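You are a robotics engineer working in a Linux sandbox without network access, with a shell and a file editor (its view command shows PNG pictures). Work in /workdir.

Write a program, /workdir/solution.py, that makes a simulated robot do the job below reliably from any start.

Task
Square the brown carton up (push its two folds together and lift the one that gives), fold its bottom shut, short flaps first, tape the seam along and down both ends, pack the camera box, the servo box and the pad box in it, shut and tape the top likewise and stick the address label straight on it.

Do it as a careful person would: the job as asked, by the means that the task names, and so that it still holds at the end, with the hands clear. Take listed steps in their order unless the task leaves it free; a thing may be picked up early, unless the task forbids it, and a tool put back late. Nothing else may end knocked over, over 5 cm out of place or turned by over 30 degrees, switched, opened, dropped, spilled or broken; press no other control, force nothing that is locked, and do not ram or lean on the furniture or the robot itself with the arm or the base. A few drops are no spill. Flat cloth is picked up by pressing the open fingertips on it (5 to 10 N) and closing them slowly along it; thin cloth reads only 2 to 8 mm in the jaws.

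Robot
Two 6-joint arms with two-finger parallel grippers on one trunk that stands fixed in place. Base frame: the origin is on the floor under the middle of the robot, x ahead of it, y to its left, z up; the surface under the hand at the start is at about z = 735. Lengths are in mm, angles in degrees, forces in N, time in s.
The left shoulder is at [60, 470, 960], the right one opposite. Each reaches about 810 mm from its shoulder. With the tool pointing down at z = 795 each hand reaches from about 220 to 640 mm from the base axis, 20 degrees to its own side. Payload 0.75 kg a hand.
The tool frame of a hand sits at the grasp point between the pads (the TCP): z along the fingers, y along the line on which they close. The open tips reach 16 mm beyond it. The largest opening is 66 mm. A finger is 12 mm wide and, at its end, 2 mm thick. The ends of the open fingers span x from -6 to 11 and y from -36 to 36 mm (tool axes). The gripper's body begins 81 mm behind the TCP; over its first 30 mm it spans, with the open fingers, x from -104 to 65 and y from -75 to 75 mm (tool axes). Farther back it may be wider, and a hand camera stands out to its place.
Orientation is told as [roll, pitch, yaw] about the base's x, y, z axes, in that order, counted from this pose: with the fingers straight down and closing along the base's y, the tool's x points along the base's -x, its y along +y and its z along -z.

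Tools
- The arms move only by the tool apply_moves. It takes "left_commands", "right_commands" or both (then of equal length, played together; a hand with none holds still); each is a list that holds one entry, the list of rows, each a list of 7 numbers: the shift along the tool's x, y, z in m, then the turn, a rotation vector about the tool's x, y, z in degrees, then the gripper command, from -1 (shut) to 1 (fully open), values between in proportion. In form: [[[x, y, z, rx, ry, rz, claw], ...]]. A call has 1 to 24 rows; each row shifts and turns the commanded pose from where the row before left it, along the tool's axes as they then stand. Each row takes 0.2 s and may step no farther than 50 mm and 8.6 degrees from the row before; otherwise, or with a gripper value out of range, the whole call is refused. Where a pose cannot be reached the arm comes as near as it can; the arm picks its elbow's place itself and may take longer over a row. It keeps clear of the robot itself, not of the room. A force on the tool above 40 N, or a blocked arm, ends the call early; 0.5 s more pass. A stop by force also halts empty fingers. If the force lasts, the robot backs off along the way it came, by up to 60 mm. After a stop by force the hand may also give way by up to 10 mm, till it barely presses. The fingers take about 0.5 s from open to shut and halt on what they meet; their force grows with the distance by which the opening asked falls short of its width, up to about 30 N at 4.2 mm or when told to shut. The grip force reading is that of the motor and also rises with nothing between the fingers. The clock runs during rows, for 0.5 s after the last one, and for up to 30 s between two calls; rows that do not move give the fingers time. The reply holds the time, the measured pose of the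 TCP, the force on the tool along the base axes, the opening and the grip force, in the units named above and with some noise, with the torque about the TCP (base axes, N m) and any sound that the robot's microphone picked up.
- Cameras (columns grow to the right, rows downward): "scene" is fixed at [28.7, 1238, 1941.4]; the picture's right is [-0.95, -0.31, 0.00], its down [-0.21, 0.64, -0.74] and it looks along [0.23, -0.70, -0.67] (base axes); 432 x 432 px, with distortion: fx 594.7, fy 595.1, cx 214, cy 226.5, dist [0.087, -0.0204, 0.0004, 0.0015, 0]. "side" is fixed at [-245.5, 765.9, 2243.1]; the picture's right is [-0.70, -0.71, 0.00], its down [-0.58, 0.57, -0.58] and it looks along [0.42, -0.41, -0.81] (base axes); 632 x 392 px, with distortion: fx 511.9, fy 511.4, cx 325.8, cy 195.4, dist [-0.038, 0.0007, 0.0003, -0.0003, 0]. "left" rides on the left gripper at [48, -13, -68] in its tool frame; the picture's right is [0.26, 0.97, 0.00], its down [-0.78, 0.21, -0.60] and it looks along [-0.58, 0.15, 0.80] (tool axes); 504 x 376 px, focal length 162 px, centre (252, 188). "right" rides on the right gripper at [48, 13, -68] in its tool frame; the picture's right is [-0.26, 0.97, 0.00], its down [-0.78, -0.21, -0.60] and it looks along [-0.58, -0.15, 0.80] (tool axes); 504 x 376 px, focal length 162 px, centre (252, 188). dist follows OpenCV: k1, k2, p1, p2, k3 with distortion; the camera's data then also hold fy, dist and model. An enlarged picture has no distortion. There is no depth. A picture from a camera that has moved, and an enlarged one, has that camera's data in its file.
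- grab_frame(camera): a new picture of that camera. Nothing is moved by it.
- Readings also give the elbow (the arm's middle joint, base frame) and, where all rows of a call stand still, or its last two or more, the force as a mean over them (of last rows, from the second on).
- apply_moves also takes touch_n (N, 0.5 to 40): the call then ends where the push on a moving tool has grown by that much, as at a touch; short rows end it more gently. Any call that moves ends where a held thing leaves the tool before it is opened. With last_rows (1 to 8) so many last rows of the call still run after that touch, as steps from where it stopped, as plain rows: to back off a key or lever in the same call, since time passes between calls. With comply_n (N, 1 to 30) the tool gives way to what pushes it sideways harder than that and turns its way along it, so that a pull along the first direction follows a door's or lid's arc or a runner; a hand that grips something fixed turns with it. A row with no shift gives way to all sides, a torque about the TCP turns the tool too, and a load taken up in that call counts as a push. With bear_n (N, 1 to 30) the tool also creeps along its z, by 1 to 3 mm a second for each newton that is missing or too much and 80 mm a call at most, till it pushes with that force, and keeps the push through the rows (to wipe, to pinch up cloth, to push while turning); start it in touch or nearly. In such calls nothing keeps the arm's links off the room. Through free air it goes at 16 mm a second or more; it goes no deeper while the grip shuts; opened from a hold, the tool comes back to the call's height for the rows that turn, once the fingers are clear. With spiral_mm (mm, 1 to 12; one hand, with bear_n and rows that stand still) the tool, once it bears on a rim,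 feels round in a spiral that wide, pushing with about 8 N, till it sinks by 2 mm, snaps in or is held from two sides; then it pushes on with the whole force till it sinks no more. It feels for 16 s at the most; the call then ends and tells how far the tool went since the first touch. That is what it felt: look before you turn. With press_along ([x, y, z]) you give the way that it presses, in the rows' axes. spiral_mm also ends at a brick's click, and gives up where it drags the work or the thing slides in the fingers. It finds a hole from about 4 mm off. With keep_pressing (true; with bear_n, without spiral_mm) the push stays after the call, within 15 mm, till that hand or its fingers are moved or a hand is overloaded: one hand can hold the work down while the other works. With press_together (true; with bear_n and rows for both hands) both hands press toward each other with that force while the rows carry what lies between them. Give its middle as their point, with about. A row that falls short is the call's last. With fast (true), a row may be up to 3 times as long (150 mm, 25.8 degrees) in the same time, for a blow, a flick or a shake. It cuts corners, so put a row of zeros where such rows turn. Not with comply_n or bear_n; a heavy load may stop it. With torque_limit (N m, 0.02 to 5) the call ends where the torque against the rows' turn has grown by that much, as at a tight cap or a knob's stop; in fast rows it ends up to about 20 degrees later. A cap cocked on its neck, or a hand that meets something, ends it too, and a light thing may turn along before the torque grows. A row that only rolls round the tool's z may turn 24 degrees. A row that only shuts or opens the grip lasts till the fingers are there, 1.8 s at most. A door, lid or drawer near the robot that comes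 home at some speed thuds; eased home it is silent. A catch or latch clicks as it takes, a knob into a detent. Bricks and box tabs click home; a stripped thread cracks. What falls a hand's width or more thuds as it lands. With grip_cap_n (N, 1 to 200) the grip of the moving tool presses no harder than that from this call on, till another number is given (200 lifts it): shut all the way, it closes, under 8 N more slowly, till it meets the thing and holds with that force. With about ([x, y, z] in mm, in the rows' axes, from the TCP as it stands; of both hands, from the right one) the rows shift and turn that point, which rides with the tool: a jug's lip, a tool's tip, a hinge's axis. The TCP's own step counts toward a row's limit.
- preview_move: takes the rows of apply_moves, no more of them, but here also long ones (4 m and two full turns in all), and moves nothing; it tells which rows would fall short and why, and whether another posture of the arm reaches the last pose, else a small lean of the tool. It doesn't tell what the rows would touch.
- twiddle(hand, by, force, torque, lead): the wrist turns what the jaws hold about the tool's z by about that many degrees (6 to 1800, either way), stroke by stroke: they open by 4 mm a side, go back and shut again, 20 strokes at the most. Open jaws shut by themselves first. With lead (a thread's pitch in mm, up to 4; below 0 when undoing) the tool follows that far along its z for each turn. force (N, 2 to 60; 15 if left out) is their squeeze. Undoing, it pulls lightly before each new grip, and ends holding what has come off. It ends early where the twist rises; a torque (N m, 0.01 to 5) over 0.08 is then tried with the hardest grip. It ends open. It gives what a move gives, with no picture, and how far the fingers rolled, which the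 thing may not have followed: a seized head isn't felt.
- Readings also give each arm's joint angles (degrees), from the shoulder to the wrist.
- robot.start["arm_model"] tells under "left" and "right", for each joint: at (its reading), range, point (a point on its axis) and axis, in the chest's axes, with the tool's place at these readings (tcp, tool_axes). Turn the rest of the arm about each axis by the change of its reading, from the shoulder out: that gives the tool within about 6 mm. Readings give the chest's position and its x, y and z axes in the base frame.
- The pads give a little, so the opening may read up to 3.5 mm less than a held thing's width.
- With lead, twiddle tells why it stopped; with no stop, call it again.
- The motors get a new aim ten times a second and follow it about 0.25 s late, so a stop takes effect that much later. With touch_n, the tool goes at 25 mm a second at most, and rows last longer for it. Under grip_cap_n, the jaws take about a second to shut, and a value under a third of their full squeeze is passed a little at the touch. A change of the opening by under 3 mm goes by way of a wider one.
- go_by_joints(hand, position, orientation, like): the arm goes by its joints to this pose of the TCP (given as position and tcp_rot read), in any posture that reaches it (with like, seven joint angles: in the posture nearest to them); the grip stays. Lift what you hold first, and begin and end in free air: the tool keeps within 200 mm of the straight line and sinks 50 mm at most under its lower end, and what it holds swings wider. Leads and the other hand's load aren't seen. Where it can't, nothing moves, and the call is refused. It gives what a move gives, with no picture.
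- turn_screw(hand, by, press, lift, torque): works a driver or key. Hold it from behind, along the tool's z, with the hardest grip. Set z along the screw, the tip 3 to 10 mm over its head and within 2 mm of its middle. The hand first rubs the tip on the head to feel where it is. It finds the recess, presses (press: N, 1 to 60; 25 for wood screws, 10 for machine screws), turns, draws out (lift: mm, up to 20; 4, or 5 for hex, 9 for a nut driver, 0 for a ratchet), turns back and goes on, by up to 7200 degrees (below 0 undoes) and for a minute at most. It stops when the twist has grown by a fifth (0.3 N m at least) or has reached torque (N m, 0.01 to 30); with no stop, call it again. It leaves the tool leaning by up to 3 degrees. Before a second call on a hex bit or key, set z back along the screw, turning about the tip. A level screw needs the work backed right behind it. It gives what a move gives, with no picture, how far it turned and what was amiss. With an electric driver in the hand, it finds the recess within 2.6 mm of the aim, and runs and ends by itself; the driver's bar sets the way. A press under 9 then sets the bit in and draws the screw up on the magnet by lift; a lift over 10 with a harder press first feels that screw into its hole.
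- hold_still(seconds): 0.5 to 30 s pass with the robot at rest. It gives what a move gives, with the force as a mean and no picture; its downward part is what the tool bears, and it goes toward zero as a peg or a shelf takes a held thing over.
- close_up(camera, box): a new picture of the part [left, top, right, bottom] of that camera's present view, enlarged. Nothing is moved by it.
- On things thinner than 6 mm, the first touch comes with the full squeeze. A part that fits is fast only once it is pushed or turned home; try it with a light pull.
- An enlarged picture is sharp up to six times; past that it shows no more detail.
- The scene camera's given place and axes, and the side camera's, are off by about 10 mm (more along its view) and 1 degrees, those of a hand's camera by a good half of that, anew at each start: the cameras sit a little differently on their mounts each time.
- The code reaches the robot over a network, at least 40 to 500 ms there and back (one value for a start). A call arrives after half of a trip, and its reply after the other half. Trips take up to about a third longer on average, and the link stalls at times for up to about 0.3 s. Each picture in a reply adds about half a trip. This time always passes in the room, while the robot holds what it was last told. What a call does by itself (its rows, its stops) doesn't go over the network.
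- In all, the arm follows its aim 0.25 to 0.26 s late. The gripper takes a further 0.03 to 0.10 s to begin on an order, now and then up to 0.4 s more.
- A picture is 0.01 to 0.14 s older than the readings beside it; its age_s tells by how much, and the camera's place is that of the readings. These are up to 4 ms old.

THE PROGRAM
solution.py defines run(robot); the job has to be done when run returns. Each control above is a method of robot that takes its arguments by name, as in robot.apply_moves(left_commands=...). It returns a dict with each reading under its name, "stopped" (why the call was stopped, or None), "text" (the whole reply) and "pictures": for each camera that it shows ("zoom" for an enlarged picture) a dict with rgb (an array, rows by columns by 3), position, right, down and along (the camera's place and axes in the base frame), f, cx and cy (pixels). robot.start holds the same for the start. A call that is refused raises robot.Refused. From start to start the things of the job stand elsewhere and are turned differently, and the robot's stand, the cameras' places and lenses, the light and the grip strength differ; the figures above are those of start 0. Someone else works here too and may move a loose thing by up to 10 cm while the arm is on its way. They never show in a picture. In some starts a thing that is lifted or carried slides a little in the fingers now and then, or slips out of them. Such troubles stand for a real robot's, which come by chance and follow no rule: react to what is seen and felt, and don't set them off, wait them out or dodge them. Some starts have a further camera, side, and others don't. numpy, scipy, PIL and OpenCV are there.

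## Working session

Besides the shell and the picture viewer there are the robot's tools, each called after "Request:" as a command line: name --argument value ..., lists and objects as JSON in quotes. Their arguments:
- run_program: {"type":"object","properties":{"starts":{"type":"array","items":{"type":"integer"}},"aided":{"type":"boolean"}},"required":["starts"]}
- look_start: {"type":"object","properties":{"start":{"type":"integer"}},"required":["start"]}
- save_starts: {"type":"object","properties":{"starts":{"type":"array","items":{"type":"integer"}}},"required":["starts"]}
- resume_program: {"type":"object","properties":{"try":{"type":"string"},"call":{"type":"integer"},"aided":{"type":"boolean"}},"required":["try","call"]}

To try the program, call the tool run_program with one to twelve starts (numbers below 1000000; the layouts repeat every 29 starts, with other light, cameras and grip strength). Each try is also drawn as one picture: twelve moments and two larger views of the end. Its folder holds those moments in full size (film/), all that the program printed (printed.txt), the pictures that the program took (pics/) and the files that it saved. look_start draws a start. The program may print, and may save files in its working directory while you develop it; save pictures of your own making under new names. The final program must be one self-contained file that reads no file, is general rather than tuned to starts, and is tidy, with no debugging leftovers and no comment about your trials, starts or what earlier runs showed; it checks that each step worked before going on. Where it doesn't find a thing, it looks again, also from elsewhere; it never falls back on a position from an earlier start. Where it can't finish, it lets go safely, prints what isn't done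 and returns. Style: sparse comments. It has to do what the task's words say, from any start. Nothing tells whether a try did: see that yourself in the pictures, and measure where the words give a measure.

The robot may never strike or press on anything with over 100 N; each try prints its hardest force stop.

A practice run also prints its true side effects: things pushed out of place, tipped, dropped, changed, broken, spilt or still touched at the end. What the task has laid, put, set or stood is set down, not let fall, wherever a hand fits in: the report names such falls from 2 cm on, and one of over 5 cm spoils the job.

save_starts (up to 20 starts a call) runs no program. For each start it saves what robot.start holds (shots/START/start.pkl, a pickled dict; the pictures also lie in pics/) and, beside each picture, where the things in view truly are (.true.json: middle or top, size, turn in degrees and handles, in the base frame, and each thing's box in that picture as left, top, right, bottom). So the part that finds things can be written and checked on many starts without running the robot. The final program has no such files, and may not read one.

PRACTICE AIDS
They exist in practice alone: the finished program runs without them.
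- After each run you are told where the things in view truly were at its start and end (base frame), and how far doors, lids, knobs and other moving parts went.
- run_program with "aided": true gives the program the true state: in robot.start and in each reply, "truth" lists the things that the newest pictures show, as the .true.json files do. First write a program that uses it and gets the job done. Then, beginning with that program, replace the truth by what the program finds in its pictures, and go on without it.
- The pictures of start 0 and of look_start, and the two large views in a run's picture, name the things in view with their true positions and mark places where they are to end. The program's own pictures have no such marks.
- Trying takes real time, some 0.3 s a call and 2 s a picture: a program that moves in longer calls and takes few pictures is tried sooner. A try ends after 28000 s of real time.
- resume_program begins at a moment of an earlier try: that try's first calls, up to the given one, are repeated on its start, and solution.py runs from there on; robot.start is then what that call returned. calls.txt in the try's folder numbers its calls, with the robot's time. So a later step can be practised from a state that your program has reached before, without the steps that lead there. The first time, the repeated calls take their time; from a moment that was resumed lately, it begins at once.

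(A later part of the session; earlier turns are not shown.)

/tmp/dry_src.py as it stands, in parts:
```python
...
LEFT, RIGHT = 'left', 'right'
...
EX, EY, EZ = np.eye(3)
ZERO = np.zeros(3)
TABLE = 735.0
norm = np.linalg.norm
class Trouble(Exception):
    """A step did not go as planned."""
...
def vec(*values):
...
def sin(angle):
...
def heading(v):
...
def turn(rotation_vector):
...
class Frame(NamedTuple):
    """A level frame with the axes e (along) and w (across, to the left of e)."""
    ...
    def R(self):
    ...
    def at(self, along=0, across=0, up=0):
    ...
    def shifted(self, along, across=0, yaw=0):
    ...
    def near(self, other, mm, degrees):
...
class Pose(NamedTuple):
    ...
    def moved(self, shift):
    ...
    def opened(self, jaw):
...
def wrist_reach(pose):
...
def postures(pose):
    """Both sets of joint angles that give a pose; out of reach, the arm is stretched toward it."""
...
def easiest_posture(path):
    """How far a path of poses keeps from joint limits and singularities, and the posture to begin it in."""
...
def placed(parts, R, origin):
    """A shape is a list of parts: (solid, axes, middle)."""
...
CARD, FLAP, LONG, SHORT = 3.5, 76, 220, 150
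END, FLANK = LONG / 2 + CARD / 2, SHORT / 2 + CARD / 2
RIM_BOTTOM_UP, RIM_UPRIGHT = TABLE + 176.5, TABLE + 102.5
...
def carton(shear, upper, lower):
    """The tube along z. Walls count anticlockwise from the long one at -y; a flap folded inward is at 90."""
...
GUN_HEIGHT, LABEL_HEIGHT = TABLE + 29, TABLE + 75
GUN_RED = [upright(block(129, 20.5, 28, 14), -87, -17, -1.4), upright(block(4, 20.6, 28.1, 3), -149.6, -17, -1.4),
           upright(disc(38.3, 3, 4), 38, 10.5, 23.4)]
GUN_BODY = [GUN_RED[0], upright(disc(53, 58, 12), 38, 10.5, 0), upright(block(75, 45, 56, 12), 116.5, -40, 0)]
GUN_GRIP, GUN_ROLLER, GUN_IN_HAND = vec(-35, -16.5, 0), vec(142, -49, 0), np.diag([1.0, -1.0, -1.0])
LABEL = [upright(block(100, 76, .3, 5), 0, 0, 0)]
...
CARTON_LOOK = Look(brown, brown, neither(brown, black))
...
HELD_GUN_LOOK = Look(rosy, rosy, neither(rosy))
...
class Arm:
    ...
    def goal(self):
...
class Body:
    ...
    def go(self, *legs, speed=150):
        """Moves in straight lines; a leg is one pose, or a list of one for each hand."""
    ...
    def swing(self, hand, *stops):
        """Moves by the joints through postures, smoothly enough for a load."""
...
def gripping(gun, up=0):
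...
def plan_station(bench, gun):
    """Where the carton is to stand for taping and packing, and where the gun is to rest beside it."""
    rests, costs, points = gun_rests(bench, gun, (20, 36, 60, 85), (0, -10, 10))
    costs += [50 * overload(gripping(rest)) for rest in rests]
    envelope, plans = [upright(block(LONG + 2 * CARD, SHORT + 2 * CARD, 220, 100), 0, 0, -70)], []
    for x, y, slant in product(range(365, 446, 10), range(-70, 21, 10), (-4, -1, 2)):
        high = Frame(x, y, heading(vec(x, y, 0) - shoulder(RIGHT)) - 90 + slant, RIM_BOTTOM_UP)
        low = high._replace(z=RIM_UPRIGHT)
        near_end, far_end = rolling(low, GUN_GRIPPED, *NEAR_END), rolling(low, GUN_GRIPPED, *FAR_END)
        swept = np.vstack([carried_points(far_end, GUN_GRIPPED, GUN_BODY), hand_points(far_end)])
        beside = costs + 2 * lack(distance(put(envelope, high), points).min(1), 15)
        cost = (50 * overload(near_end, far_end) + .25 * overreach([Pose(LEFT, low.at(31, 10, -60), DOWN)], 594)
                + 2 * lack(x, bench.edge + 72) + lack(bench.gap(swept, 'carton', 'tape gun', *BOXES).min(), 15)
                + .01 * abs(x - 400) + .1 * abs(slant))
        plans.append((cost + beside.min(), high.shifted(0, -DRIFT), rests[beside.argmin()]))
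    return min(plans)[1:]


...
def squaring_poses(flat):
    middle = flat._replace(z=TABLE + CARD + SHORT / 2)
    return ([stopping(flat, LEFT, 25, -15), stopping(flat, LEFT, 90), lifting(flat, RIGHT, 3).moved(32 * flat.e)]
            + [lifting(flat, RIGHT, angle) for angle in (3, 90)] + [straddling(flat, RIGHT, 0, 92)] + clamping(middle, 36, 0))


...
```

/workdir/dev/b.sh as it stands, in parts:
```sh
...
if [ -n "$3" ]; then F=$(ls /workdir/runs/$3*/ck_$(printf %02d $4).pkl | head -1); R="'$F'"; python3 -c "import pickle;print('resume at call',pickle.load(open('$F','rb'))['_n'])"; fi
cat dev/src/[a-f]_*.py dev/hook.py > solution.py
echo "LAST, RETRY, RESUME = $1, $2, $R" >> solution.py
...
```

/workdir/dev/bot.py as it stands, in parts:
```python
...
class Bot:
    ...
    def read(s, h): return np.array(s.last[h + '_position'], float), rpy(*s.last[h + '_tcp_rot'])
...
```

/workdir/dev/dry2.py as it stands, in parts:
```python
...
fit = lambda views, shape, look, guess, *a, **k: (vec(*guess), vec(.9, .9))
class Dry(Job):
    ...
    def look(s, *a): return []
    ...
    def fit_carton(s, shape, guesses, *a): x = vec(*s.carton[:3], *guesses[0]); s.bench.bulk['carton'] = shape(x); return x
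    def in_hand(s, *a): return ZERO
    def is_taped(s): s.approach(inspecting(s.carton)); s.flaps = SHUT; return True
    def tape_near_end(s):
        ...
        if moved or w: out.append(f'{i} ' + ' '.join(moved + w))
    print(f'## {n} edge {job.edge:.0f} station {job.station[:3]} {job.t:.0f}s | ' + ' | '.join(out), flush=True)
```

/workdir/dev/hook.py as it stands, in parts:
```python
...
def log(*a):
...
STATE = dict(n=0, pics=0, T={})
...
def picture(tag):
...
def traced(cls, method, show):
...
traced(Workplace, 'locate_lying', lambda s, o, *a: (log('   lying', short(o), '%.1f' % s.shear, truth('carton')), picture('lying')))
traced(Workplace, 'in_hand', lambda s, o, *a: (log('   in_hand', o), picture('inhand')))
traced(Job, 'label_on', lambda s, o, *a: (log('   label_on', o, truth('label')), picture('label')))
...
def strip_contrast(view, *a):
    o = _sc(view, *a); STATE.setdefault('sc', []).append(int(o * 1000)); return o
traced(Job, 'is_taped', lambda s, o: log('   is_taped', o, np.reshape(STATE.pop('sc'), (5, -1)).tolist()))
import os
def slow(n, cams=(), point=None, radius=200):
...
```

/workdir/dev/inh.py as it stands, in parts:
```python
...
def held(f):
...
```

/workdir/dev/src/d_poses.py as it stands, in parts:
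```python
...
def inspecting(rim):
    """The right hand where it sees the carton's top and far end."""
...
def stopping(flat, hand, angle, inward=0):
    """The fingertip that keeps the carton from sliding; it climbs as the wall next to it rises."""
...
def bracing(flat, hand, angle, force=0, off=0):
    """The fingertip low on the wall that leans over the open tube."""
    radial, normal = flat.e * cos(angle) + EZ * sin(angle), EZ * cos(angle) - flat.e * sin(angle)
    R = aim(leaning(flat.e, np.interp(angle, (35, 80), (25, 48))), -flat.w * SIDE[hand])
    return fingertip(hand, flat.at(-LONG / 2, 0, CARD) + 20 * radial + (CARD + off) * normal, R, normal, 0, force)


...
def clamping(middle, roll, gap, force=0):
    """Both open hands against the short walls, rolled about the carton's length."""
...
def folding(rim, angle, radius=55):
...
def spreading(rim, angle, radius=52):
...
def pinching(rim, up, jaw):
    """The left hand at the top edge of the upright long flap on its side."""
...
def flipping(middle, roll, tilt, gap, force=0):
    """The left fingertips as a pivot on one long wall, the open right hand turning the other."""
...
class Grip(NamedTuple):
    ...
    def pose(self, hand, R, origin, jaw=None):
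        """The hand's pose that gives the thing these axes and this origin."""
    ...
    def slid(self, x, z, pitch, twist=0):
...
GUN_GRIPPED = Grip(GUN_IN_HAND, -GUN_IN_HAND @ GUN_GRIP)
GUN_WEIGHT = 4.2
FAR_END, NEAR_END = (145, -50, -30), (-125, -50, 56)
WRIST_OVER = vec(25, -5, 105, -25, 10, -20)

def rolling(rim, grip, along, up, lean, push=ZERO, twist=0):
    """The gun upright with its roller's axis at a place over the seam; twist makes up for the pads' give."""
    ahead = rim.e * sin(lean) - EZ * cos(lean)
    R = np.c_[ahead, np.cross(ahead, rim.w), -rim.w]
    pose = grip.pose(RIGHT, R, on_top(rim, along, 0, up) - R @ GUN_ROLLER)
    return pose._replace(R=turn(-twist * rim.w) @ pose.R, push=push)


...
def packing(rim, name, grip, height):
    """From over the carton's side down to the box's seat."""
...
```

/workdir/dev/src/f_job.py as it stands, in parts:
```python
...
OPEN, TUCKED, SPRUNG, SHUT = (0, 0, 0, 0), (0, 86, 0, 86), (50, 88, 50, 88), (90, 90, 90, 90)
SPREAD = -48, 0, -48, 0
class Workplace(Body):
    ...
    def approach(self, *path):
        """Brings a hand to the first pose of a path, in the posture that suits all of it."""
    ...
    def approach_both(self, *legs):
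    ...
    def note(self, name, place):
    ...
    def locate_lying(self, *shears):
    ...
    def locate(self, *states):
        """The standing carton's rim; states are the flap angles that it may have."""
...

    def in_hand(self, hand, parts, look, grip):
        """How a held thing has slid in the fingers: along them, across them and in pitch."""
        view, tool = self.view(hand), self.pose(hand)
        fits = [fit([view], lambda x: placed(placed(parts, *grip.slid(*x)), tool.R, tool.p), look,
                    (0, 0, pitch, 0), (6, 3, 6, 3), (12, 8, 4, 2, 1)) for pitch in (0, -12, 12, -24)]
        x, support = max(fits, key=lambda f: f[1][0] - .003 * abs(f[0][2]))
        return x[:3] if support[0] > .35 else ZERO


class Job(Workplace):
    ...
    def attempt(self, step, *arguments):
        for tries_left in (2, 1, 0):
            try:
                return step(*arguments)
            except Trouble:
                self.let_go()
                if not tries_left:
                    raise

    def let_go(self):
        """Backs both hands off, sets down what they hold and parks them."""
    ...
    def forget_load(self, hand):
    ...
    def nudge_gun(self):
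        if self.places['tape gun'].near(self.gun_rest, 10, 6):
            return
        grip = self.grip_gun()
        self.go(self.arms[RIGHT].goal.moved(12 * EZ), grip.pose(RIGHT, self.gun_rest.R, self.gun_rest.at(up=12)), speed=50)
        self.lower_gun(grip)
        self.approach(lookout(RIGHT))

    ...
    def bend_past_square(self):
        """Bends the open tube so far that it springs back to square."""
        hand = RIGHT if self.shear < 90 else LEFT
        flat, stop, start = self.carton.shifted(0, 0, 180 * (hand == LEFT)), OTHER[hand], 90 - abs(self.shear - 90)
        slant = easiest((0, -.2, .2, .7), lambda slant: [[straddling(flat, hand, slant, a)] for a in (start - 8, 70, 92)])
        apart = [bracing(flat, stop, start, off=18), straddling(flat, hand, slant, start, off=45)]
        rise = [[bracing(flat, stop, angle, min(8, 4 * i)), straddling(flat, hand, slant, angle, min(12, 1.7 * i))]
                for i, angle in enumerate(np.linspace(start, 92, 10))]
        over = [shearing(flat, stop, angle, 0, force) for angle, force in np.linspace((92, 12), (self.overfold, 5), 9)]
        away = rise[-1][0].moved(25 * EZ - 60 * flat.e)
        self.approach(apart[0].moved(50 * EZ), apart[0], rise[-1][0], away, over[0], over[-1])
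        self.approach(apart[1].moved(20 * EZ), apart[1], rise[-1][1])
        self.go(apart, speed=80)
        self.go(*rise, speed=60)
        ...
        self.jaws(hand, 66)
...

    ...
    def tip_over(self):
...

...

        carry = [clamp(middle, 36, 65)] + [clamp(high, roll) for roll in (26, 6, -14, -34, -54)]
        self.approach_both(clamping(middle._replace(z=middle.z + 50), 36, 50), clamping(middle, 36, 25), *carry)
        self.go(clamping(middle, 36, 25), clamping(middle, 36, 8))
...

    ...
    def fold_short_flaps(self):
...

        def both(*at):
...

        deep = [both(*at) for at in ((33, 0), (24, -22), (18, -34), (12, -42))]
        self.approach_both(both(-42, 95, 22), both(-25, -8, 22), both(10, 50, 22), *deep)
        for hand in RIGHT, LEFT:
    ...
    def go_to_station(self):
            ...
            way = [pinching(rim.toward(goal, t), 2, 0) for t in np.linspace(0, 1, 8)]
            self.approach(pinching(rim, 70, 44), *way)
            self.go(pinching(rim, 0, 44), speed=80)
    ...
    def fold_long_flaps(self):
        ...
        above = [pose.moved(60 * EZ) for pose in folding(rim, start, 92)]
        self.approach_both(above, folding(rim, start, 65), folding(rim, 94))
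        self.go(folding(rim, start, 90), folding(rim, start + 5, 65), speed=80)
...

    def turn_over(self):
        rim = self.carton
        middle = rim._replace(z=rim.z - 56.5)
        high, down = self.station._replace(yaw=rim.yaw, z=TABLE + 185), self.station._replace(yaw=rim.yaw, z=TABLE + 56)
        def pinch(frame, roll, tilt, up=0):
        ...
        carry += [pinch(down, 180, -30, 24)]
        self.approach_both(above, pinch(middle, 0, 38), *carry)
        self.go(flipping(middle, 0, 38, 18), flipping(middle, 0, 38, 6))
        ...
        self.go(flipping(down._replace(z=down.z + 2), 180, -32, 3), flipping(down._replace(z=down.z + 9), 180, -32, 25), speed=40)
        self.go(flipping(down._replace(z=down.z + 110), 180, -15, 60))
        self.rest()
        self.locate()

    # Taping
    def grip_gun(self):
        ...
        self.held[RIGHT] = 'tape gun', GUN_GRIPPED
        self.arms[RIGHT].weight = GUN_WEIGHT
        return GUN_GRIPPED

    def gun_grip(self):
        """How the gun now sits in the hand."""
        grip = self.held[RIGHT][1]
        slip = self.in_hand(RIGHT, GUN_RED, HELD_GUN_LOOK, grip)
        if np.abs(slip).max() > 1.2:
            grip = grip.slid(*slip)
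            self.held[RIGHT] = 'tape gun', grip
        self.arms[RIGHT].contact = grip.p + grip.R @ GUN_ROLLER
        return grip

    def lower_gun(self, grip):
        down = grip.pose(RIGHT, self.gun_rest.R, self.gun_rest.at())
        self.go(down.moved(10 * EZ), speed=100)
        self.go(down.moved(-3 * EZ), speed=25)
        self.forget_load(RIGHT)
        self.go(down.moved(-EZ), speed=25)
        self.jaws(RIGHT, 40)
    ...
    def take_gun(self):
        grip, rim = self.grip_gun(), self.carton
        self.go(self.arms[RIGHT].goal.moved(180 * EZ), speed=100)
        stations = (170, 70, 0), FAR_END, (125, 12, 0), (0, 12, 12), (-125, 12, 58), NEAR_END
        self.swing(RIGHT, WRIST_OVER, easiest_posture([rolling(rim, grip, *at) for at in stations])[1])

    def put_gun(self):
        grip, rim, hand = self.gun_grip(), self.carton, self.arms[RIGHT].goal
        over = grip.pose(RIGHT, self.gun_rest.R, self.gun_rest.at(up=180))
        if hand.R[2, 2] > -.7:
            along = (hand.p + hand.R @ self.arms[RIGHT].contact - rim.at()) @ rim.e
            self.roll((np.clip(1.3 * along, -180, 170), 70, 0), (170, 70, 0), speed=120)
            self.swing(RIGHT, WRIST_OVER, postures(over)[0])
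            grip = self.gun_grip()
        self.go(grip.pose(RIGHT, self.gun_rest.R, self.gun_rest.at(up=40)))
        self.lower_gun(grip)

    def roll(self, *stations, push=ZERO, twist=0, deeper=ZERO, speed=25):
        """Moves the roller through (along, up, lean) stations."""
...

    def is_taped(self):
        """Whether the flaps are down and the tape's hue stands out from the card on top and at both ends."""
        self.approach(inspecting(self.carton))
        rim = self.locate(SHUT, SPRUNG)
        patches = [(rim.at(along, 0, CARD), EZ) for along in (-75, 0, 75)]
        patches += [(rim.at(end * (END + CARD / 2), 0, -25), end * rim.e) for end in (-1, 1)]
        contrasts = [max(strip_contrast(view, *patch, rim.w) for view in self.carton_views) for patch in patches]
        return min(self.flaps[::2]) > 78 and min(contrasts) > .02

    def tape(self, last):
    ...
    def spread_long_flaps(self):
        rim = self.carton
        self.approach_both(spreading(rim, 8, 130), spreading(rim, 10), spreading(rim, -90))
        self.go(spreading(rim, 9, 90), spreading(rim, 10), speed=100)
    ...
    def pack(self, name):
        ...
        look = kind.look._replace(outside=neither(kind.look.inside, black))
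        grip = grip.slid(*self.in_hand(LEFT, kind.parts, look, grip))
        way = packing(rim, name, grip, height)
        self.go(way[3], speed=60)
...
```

View /tmp/m.png

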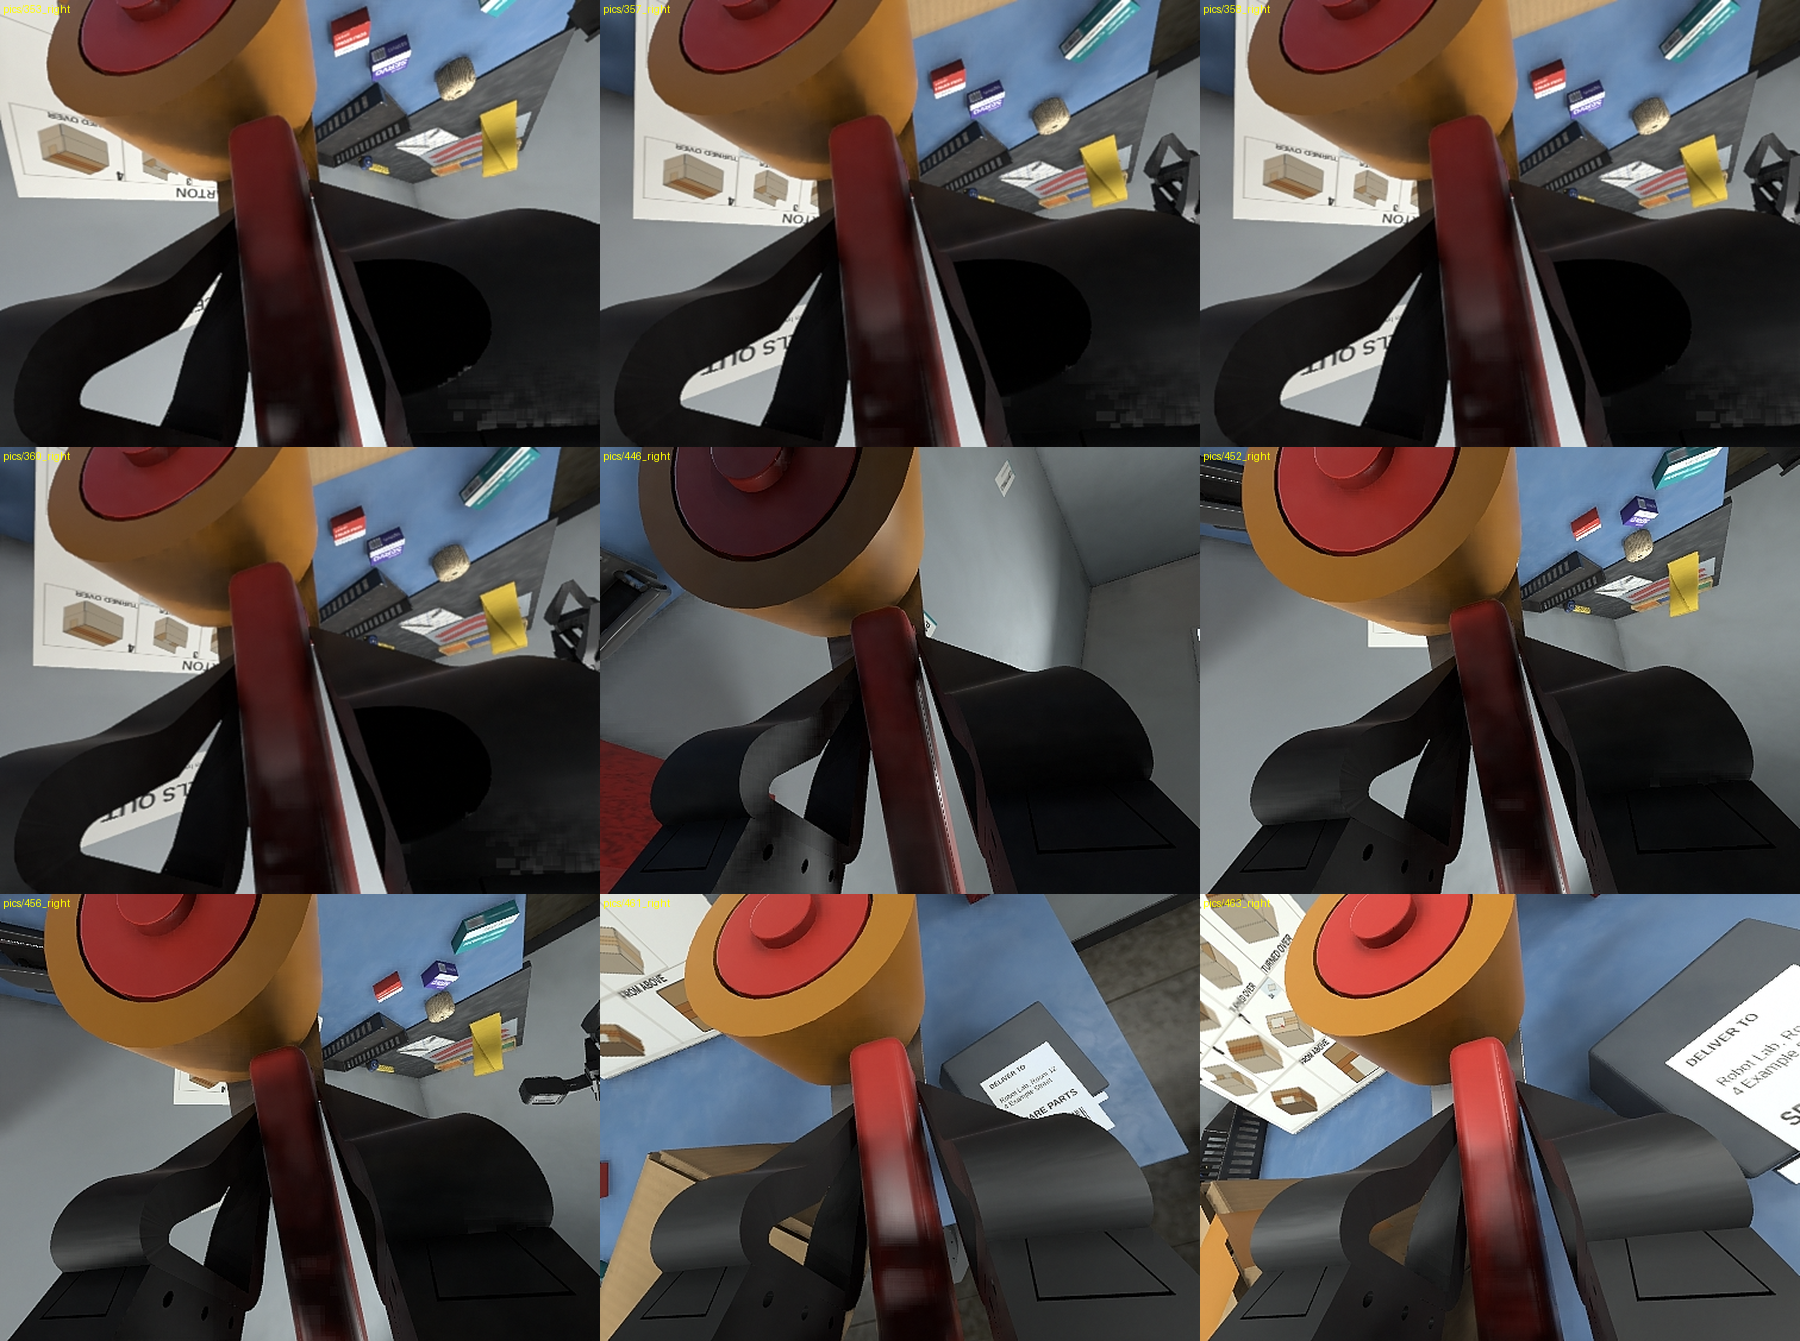

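```bash
cd /workdir; python3 - <<'E'
import sys; sys.path.insert(0,'dev'); from sub import sub
sub('d', "np.interp(angle, (35, 80), (25, 48))", "np.interp(angle, (35, 80), (25, 44))")
sub('d', "flat.at(-LONG / 2, 0, CARD) + 20 * radial", "flat.at(-LONG / 2, 0, CARD) + 23 * radial")
sub('e', "range(365, 446, 10)", "range(385, 446, 10)")
sub('e', "stopping(flat, LEFT, 25, -15), stopping(flat, LEFT, 90),", "stopping(flat, LEFT, 25, -15), bracing(flat, LEFT, 92),")
sub('a', "GUN_GRIP, GUN_ROLLER, GUN_IN_HAND = vec(-35, -16.5, 0), vec(142, -49, 0), np.diag([1.0, -1.0, -1.0])",
 "GUN_GRIP, GUN_ROLLER, GUN_NOSE = vec(-35, -16.5, 0), vec(142, -49, 0), vec(150, -49, -29)\nGUN_IN_HAND = np.diag([1.0, -1.0, -1.0])")
sub('d', '''def rolling(rim, grip, along, up, lean, push=ZERO, twist=0):''', '''def sag(grip):
    """By how many degrees the gun's head hangs in the hand."""
    return -heading((grip.R[0, 0], -grip.R[2, 0]))


def laying_down(rest, grip, share, up=0):
    """The upright hand as the table levels the gun about its nose; share is what is left of the sag."""
    true = grip.slid(0, 0, sag(grip))
    nose, down = true.p + true.R @ GUN_NOSE, true.pose(RIGHT, rest.R, rest.at(up=up))
    return down.moved(down.R @ (nose - turn(-share * max(sag(grip), 0) * EY) @ nose))


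def rolling(rim, grip, along, up, lean, push=ZERO, twist=0):''')
sub('f', '''        grip = self.grip_gun()
        self.go(self.arms[RIGHT].goal.moved(12 * EZ), grip.pose(RIGHT, self.gun_rest.R, self.gun_rest.at(up=12)), speed=50)
        self.lower_gun(grip)
''', '''        self.grip_gun()
        self.go(self.arms[RIGHT].goal.moved(12 * EZ), gripping(self.gun_rest, 12).opened(0), speed=50)
        self.lower_gun()
''')
sub('f', '''        self.arms[RIGHT].weight = GUN_WEIGHT
        return GUN_GRIPPED
''', '''        self.arms[RIGHT].weight = GUN_WEIGHT
''')
sub('f', '''        grip = self.held[RIGHT][1]
        slip = self.in_hand(RIGHT, GUN_RED, HELD_GUN_LOOK, grip)
        if np.abs(slip).max() > 1.2:
            grip = grip.slid(*slip)
            self.held[RIGHT] = 'tape gun', grip
        self.arms[RIGHT].contact = grip.p + grip.R @ GUN_ROLLER
        return grip

    def lower_gun(self, grip):
        down = grip.pose(RIGHT, self.gun_rest.R, self.gun_rest.at())
        self.go(down.moved(10 * EZ), speed=100)
        self.go(down.moved(-3 * EZ), speed=25)
        self.forget_load(RIGHT)
''', '''        grip = self.in_hand(RIGHT, GUN_RED, HELD_GUN_LOOK)
        self.arms[RIGHT].contact = grip.p + grip.R @ GUN_ROLLER
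        return grip

    def lower_gun(self):
        rest, grip = self.gun_rest, self.held[RIGHT][1]
        down = laying_down(rest, grip, 0)
        self.go(laying_down(rest, grip, 1, 10), speed=100)
        self.go(*[laying_down(rest, grip, share) for share in (1, .75, .5, .25)], down.moved(-3 * EZ), speed=30)
        self.forget_load(RIGHT)
''')
sub('f', '''        grip, rim = self.grip_gun(), self.carton
        self.go(self.arms[RIGHT].goal.moved(180 * EZ), speed=100)
        stations = (170, 70, 0), FAR_END, (125, 12, 0), (0, 12, 12), (-125, 12, 58), NEAR_END
        self.swing(RIGHT, WRIST_OVER, easiest_posture([rolling(rim, grip, *at) for at in stations])[1])

    def put_gun(self):
        grip, rim, hand = self.gun_grip(), self.carton, self.arms[RIGHT].goal
        over = grip.pose(RIGHT, self.gun_rest.R, self.gun_rest.at(up=180))
        if hand.R[2, 2] > -.7:
            along = (hand.p + hand.R @ self.arms[RIGHT].contact - rim.at()) @ rim.e
            self.roll((np.clip(1.3 * along, -180, 170), 70, 0), (170, 70, 0), speed=120)
            self.swing(RIGHT, WRIST_OVER, postures(over)[0])
            grip = self.gun_grip()
        self.go(grip.pose(RIGHT, self.gun_rest.R, self.gun_rest.at(up=40)))
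        self.lower_gun(grip)
''', '''        """Lifts the gun and turns it head down; if it sags in the fingers on the way, grips it anew."""
        stations = (170, 70, 0), FAR_END, (125, 12, 0), (0, 12, 12), (-125, 12, 58), NEAR_END
        for _ in range(4):
            self.grip_gun()
            self.go(self.arms[RIGHT].goal.moved(180 * EZ), speed=100)
            if sag(self.gun_grip()) < 15:
                self.swing(RIGHT, WRIST_OVER, easiest_posture([rolling(self.carton, GUN_GRIPPED, *at) for at in stations])[1])
                if sag(self.gun_grip()) < 15:
                    return
            self.put_gun()
        raise Trouble('the gun does not stay firm in the fingers')

    def put_gun(self):
        rim, hand = self.carton, self.arms[RIGHT].goal
        if hand.R[2, 2] > -.8:
            along = (hand.p + hand.R @ self.arms[RIGHT].contact - rim.at()) @ rim.e
            self.go(*[rolling(rim, GUN_GRIPPED, at, 70, 0) for at in (np.clip(1.3 * along, -170, 170), 170)], speed=120)
            self.swing(RIGHT, WRIST_OVER, postures(gripping(self.gun_rest, 180))[0])
        self.gun_grip()
        self.lower_gun()
''')
sub('f', '''    def in_hand(self, hand, parts, look, grip):
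        """How a held thing has slid in the fingers: along them, across them and in pitch."""
        view, tool = self.view(hand), self.pose(hand)
        fits = [fit([view], lambda x: placed(placed(parts, *grip.slid(*x)), tool.R, tool.p), look,
                    (0, 0, pitch, 0), (6, 3, 6, 3), (12, 8, 4, 2, 1)) for pitch in (0, -12, 12, -24)]
        x, support = max(fits, key=lambda f: f[1][0] - .003 * abs(f[0][2]))
        return x[:3] if support[0] > .35 else ZERO
''', '''    def review(self):
        """Looks at the carton afresh, whatever has become of it."""
        if self.carton and self.carton.z > TABLE:
            self.locate(self.flaps, OPEN, TUCKED, SPRUNG, SHUT, SPREAD)
        elif self.carton:
            flat = self.locate_lying(self.shear, 8, 40, 90, 140, 172)
            if sin(self.shear) < .4:
                self.note('carton', flat.shifted(-SHORT * (self.shear > 90)))

    def come_to_carton(self, *paths):
        """Brings the hands to the start of their paths and makes sure that the carton has stayed put meanwhile."""
        before, parts = self.carton, self.bench.bulk['carton']
        for path in paths:
            self.approach(*path)
        views = self.look(before.at(), 300)
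        shift, support = fit(views, lambda x: placed(parts, np.eye(3), vec(*x, 0)), CARTON_LOOK, (0, 0), (15, 15))
        if norm(shift) > 10 or np.sort(support)[-2:].mean() < .3:
            self.rest()
            self.review()
            if not self.carton.near(before, 10, 4):
                raise Trouble('the carton has been moved')
            for path in paths:
                self.approach(*path)

    def in_hand(self, hand, parts, look):
        """How the held thing now sits in the fingers."""
        view, tool, (name, grip) = self.view(hand), self.pose(hand), self.held[hand]

        def slide(x, pitch):
            return fit([view], lambda x: placed(placed(parts, *grip.slid(*x)), tool.R, tool.p), look,
                       (x, 0, pitch, 0), (6, 3, 6, 3), (12, 8, 4, 2, 1))

        fits = [slide(*guess) for guess in ((0, 0), (0, -12), (0, 12), (5, -25), (10, -38), (18, -50))]
        x, support = max(fits, key=lambda f: f[1][0] - .003 * abs(f[0][2]))
        if support[0] > .35 and np.abs(x[:3]).max() > 1.2:
            self.held[hand] = name, grip.slid(*x[:3])
        return self.held[hand][1]
''')
sub('f', "grip = grip.slid(*self.in_hand(LEFT, kind.parts, look, grip))\n        way = packing(rim, name, grip, height)", "way = packing(rim, name, self.in_hand(LEFT, kind.parts, look), height)")
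sub('f', '''                if not tries_left:
                    raise
''', '''                if not tries_left:
                    raise
                self.review()
''')
sub('f', '''        self.approach(apart[0].moved(50 * EZ), apart[0], rise[-1][0], away, over[0], over[-1])
        self.approach(apart[1].moved(20 * EZ), apart[1], rise[-1][1])
''', '''        self.come_to_carton([apart[0].moved(50 * EZ), apart[0], rise[-1][0], away, over[0], over[-1]],
                            [apart[1].moved(20 * EZ), apart[1], rise[-1][1]])
''')
sub('f', "self.approach_both(clamping(middle._replace(z=middle.z + 50), 36, 50), clamping(middle, 36, 25), *carry)", "self.come_to_carton(*zip(clamping(middle._replace(z=middle.z + 50), 36, 50), clamping(middle, 36, 25), *carry))")
sub('f', "self.approach_both(both(-42, 95, 22), both(-25, -8, 22), both(10, 50, 22), *deep)", "self.come_to_carton(*zip(both(-42, 95, 22), both(-25, -8, 22), both(10, 50, 22), *deep))")
sub('f', "self.approach(pinching(rim, 70, 44), *way)", "self.come_to_carton([pinching(rim, 70, 44), *way])")
sub('f', "self.approach_both(above, folding(rim, start, 65), folding(rim, 94))", "self.come_to_carton(*zip(above, folding(rim, start, 65), folding(rim, 94)))")
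sub('f', "self.approach_both(above, pinch(middle, 0, 38), *carry)", "self.come_to_carton(*zip(above, pinch(middle, 0, 38), *carry))")
sub('f', "self.approach_both(spreading(rim, 8, 130), spreading(rim, 10), spreading(rim, -90))", "self.come_to_carton(*zip(spreading(rim, 8, 130), spreading(rim, 10), spreading(rim, -90)))")
sub('f', '''    def turn_over(self):
        rim = self.carton
''', '''    def is_bottom_up(self):
        """Whether the taped side is on top."""
        rim = self.locate()._replace(z=RIM_BOTTOM_UP)
        taped = np.median(self.tape_contrasts(rim)[:3]) > .04
        self.carton, self.flaps = (rim, SHUT) if taped else (rim._replace(z=RIM_UPRIGHT), OPEN)
        return taped

    def turn_over(self):
        if self.is_bottom_up():
            self.flip()
            if self.is_bottom_up():
                raise Trouble('the carton is still bottom up')

    def flip(self):
        rim = self.carton
''')
sub('f', '''        self.go(flipping(down._replace(z=down.z + 110), 180, -15, 60))
        self.rest()
        self.locate()
''', '''        self.go(flipping(down._replace(z=down.z + 110), 180, -15, 60))
        self.rest()
''')
sub('f', '''    def is_taped(self):
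        """Whether the flaps are down and the tape's hue stands out from the card on top and at both ends."""
        self.approach(inspecting(self.carton))
        rim = self.locate(SHUT, SPRUNG)
        patches = [(rim.at(along, 0, CARD), EZ) for along in (-75, 0, 75)]
        patches += [(rim.at(end * (END + CARD / 2), 0, -25), end * rim.e) for end in (-1, 1)]
        contrasts = [max(strip_contrast(view, *patch, rim.w) for view in self.carton_views) for patch in patches]
        return min(self.flaps[::2]) > 78 and min(contrasts) > .02
''', '''    def tape_contrasts(self, rim):
        """How well the tape's hue stands out from the card: thrice along the seam, then at each end."""
        patches = [(rim.at(along, 0, CARD), EZ) for along in (-75, 0, 75)]
        patches += [(rim.at(end * (END + CARD / 2), 0, -25), end * rim.e) for end in (-1, 1)]
        return [max(strip_contrast(view, *patch, rim.w) for view in self.carton_views) for patch in patches]

    def is_taped(self):
        self.approach(inspecting(self.carton))
        rim = self.locate(SHUT, SPRUNG)
        return min(self.flaps[::2]) > 78 and min(self.tape_contrasts(rim)) > .02
''')
import re
s=open('dev/hook.py').read()
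s=s.replace("""traced(Workplace, 'in_hand', lambda s, o, *a: (log('   in_hand', o), picture('inhand')))""",
"""traced(Workplace, 'in_hand', lambda s, o, h, *a: (log('   in_hand', s.held[h][0], 'sag %.1f' % sag(o), o.p, 'grip', s.reply[h + '_gripper_force'], 'best', max(int(f[3][0] * 100) for f in STATE['fits'][-6:])), picture('inhand')))
traced(Workplace, 'come_to_carton', lambda s, o, *a: (log('   came', STATE['fits'][-1][4], (STATE['fits'][-1][3] * 100).astype(int)), picture('came')))
traced(Job, 'is_bottom_up', lambda s, o: log('   is_bottom_up', o, np.reshape(STATE.pop('sc'), (5, -1)).tolist()))""")
s=s.replace("np.reshape(STATE.pop('sc'), (5, -1)).tolist()))\nimport os","np.reshape(STATE.pop('sc', [0] * 5), (5, -1)).tolist()))\nimport os")
open('dev/hook.py','w').write(s)
s=open('dev/dry2.py').read()
s=s.replace("    def in_hand(s, *a): return ZERO\n","    def in_hand(s, h, *a): return s.held[h][1]\n    def come_to_carton(s, *P): [s.approach(*p) for p in P]\n    def is_bottom_up(s): s.locate(); return s.carton.z == RIM_BOTTOM_UP\n")
s=s.replace("station {job.station[:3]}","station {vec(*job.station[:3])}")
open('dev/dry2.py','w').write(s)
s=open('dev/L').read().replace('$1*/log','$1/log'); open('dev/L','w').write(s)
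E
cat > /tmp/t.py <<'E'
import glob
src = ''.join(open(f).read() for f in sorted(glob.glob('/workdir/dev/src/[a-f]_*.py'))); exec(src)
np.set_printoptions(precision=0, suppress=True)
g=GUN_GRIPPED.slid(20,9,-52); print(sag(g), sag(GUN_GRIPPED.slid(0,0,3)))
rest=Frame(510,-200,0,GUN_HEIGHT)
for s in 1,.75,.5,0:
    p=laying_down(rest,g,s); gg=g.slid(0,0,52*(1-s)); print(p.p, p.p+p.R@(gg.p+gg.R@GUN_NOSE), norm(wrist_reach(p)))
E
python3 /tmp/t.py; (for n in 0 10; do timeout 500 python3 dev/dry2.py $n & done; wait) 2>&1 | cut -c1-1200
```

```text
## 0 edge 235 station (np.float64(379.60405284236725), np.float64(-27.203037850243106), np.float64(-36.83765295427829)) 592s | 2 carton->(370,180) camera->(595,410) servo->(536,304) | 17 lay/r/go/robot=2 tape_near_end/r/go/robot=0 tape_near_end/r/go/slab=-28 put_gun/r/go/slab=-24 | 18 lay_label/r/go/robot=1
## 10 edge 235 station (np.float64(379.752793078388), np.float64(-7.312100896581431), np.float64(-35.66344585350069)) 601s | 1 tape->(434,-203) | 2 carton->(370,210) pad->(542,343) | 17 tape->(453,-202) lay/r/go/robot=2 tape_near_end/r/go/robot=0 tape_near_end/r/go/slab=-31 put_gun/r/go/slab=-24 | 18 lay_label/r/go/robot=1Traceback (most recent call last):
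  File "<stdin>", line 6, in <module>
  File "/workdir/dev/sub.py", line 4, in sub
    s=open(f).read(); assert s.count(a)==n,(f,a,s.count(a)); open(f,'w').write(s.replace(a,b))
                             ^^^^^^^^^^^^^
AssertionError: ('/workdir/dev/src/a_geometry.py', 'GUN_GRIP, GUN_ROLLER, GUN_IN_HAND = vec(-35, -16.5, 0), vec(142, -49, 0), np.diag([1.0, -1.0, -1.0])', 0)
Traceback (most recent call last):
  File "/tmp/t.py", line 4, in <module>
    g=GUN_GRIPPED.slid(20,9,-52); print(sag(g), sag(GUN_GRIPPED.slid(0,0,3)))
                                        ^^^
NameError: name 'sag' is not defined
```

```bash
cd /workdir; wc -l dev/src/*.py; cat dev/b.sh; cat dev/sub.py; cat dev/L; ls dev
```

```text
  237 dev/src/a_geometry.py
  357 dev/src/b_vision.py
  210 dev/src/c_motion.py
  273 dev/src/d_poses.py
  108 dev/src/e_plan.py
  705 dev/src/f_job.py
   10 dev/src/g_run.py
 1900 total
#!/bin/bash
# b.sh LAST RETRY [run-folder-prefix step]   (dev build)   |   b.sh final
cd /workdir
if [ "$1" = final ]; then cat dev/src/[a-g]_*.py > solution.py; python3 -m py_compile solution.py && echo built final; exit; fi
R=None
if [ -n "$3" ]; then F=$(ls /workdir/runs/$3*/ck_$(printf %02d $4).pkl | head -1); R="'$F'"; python3 -c "import pickle;print('resume at call',pickle.load(open('$F','rb'))['_n'])"; fi
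cat dev/src/[a-f]_*.py dev/hook.py > solution.py
echo "LAST, RETRY, RESUME = $1, $2, $R" >> solution.py
python3 -m py_compile solution.py && echo built $R
if [ -f dev/extra.py ]; then cat dev/extra.py >> solution.py; fi
def sub(f,a,b,n=1):
    import glob
    f=glob.glob('/workdir/dev/src/'+f+'_*.py')[0] if len(f)==1 else f
    s=open(f).read(); assert s.count(a)==n,(f,a,s.count(a)); open(f,'w').write(s.replace(a,b))
#!/bin/bash
# L run [from-step] [-a]: log without moves
for f in /workdir/runs/$1*/log.txt; do echo "## $f" | sed 's,/workdir/runs/,,'
awk -v s="${2:-0}" -v e="${3:-99}" '/^===== [0-9]/{on=($2>=s && $2<=e)} on' $f | if [ "$4" = a ]; then cat; else grep -v '^     fit' | awk '!/^  \./ || /STOP|REACH/'; fi | cut -c1-${W:-230}
done
L
an1.py
an2.py
an3.py
an4.py
an5.py
an6.py
an7.py
b.sh
bot.py
draw.py
dry.py
dry2.py
e1.py
e2.py
e3.py
e4.py
e5.py
eye.py
feas.py
fitk.py
fitk2.py
gmap.py
gun1.py
hook.py
inh.py
job.py
jt.py
kin.py
lay.py
lg.sh
lib0.py
maps.py
mk.sh
mont.py
ortho.py
src
sub.py
t1.py
vis0.py
wrap.py
```

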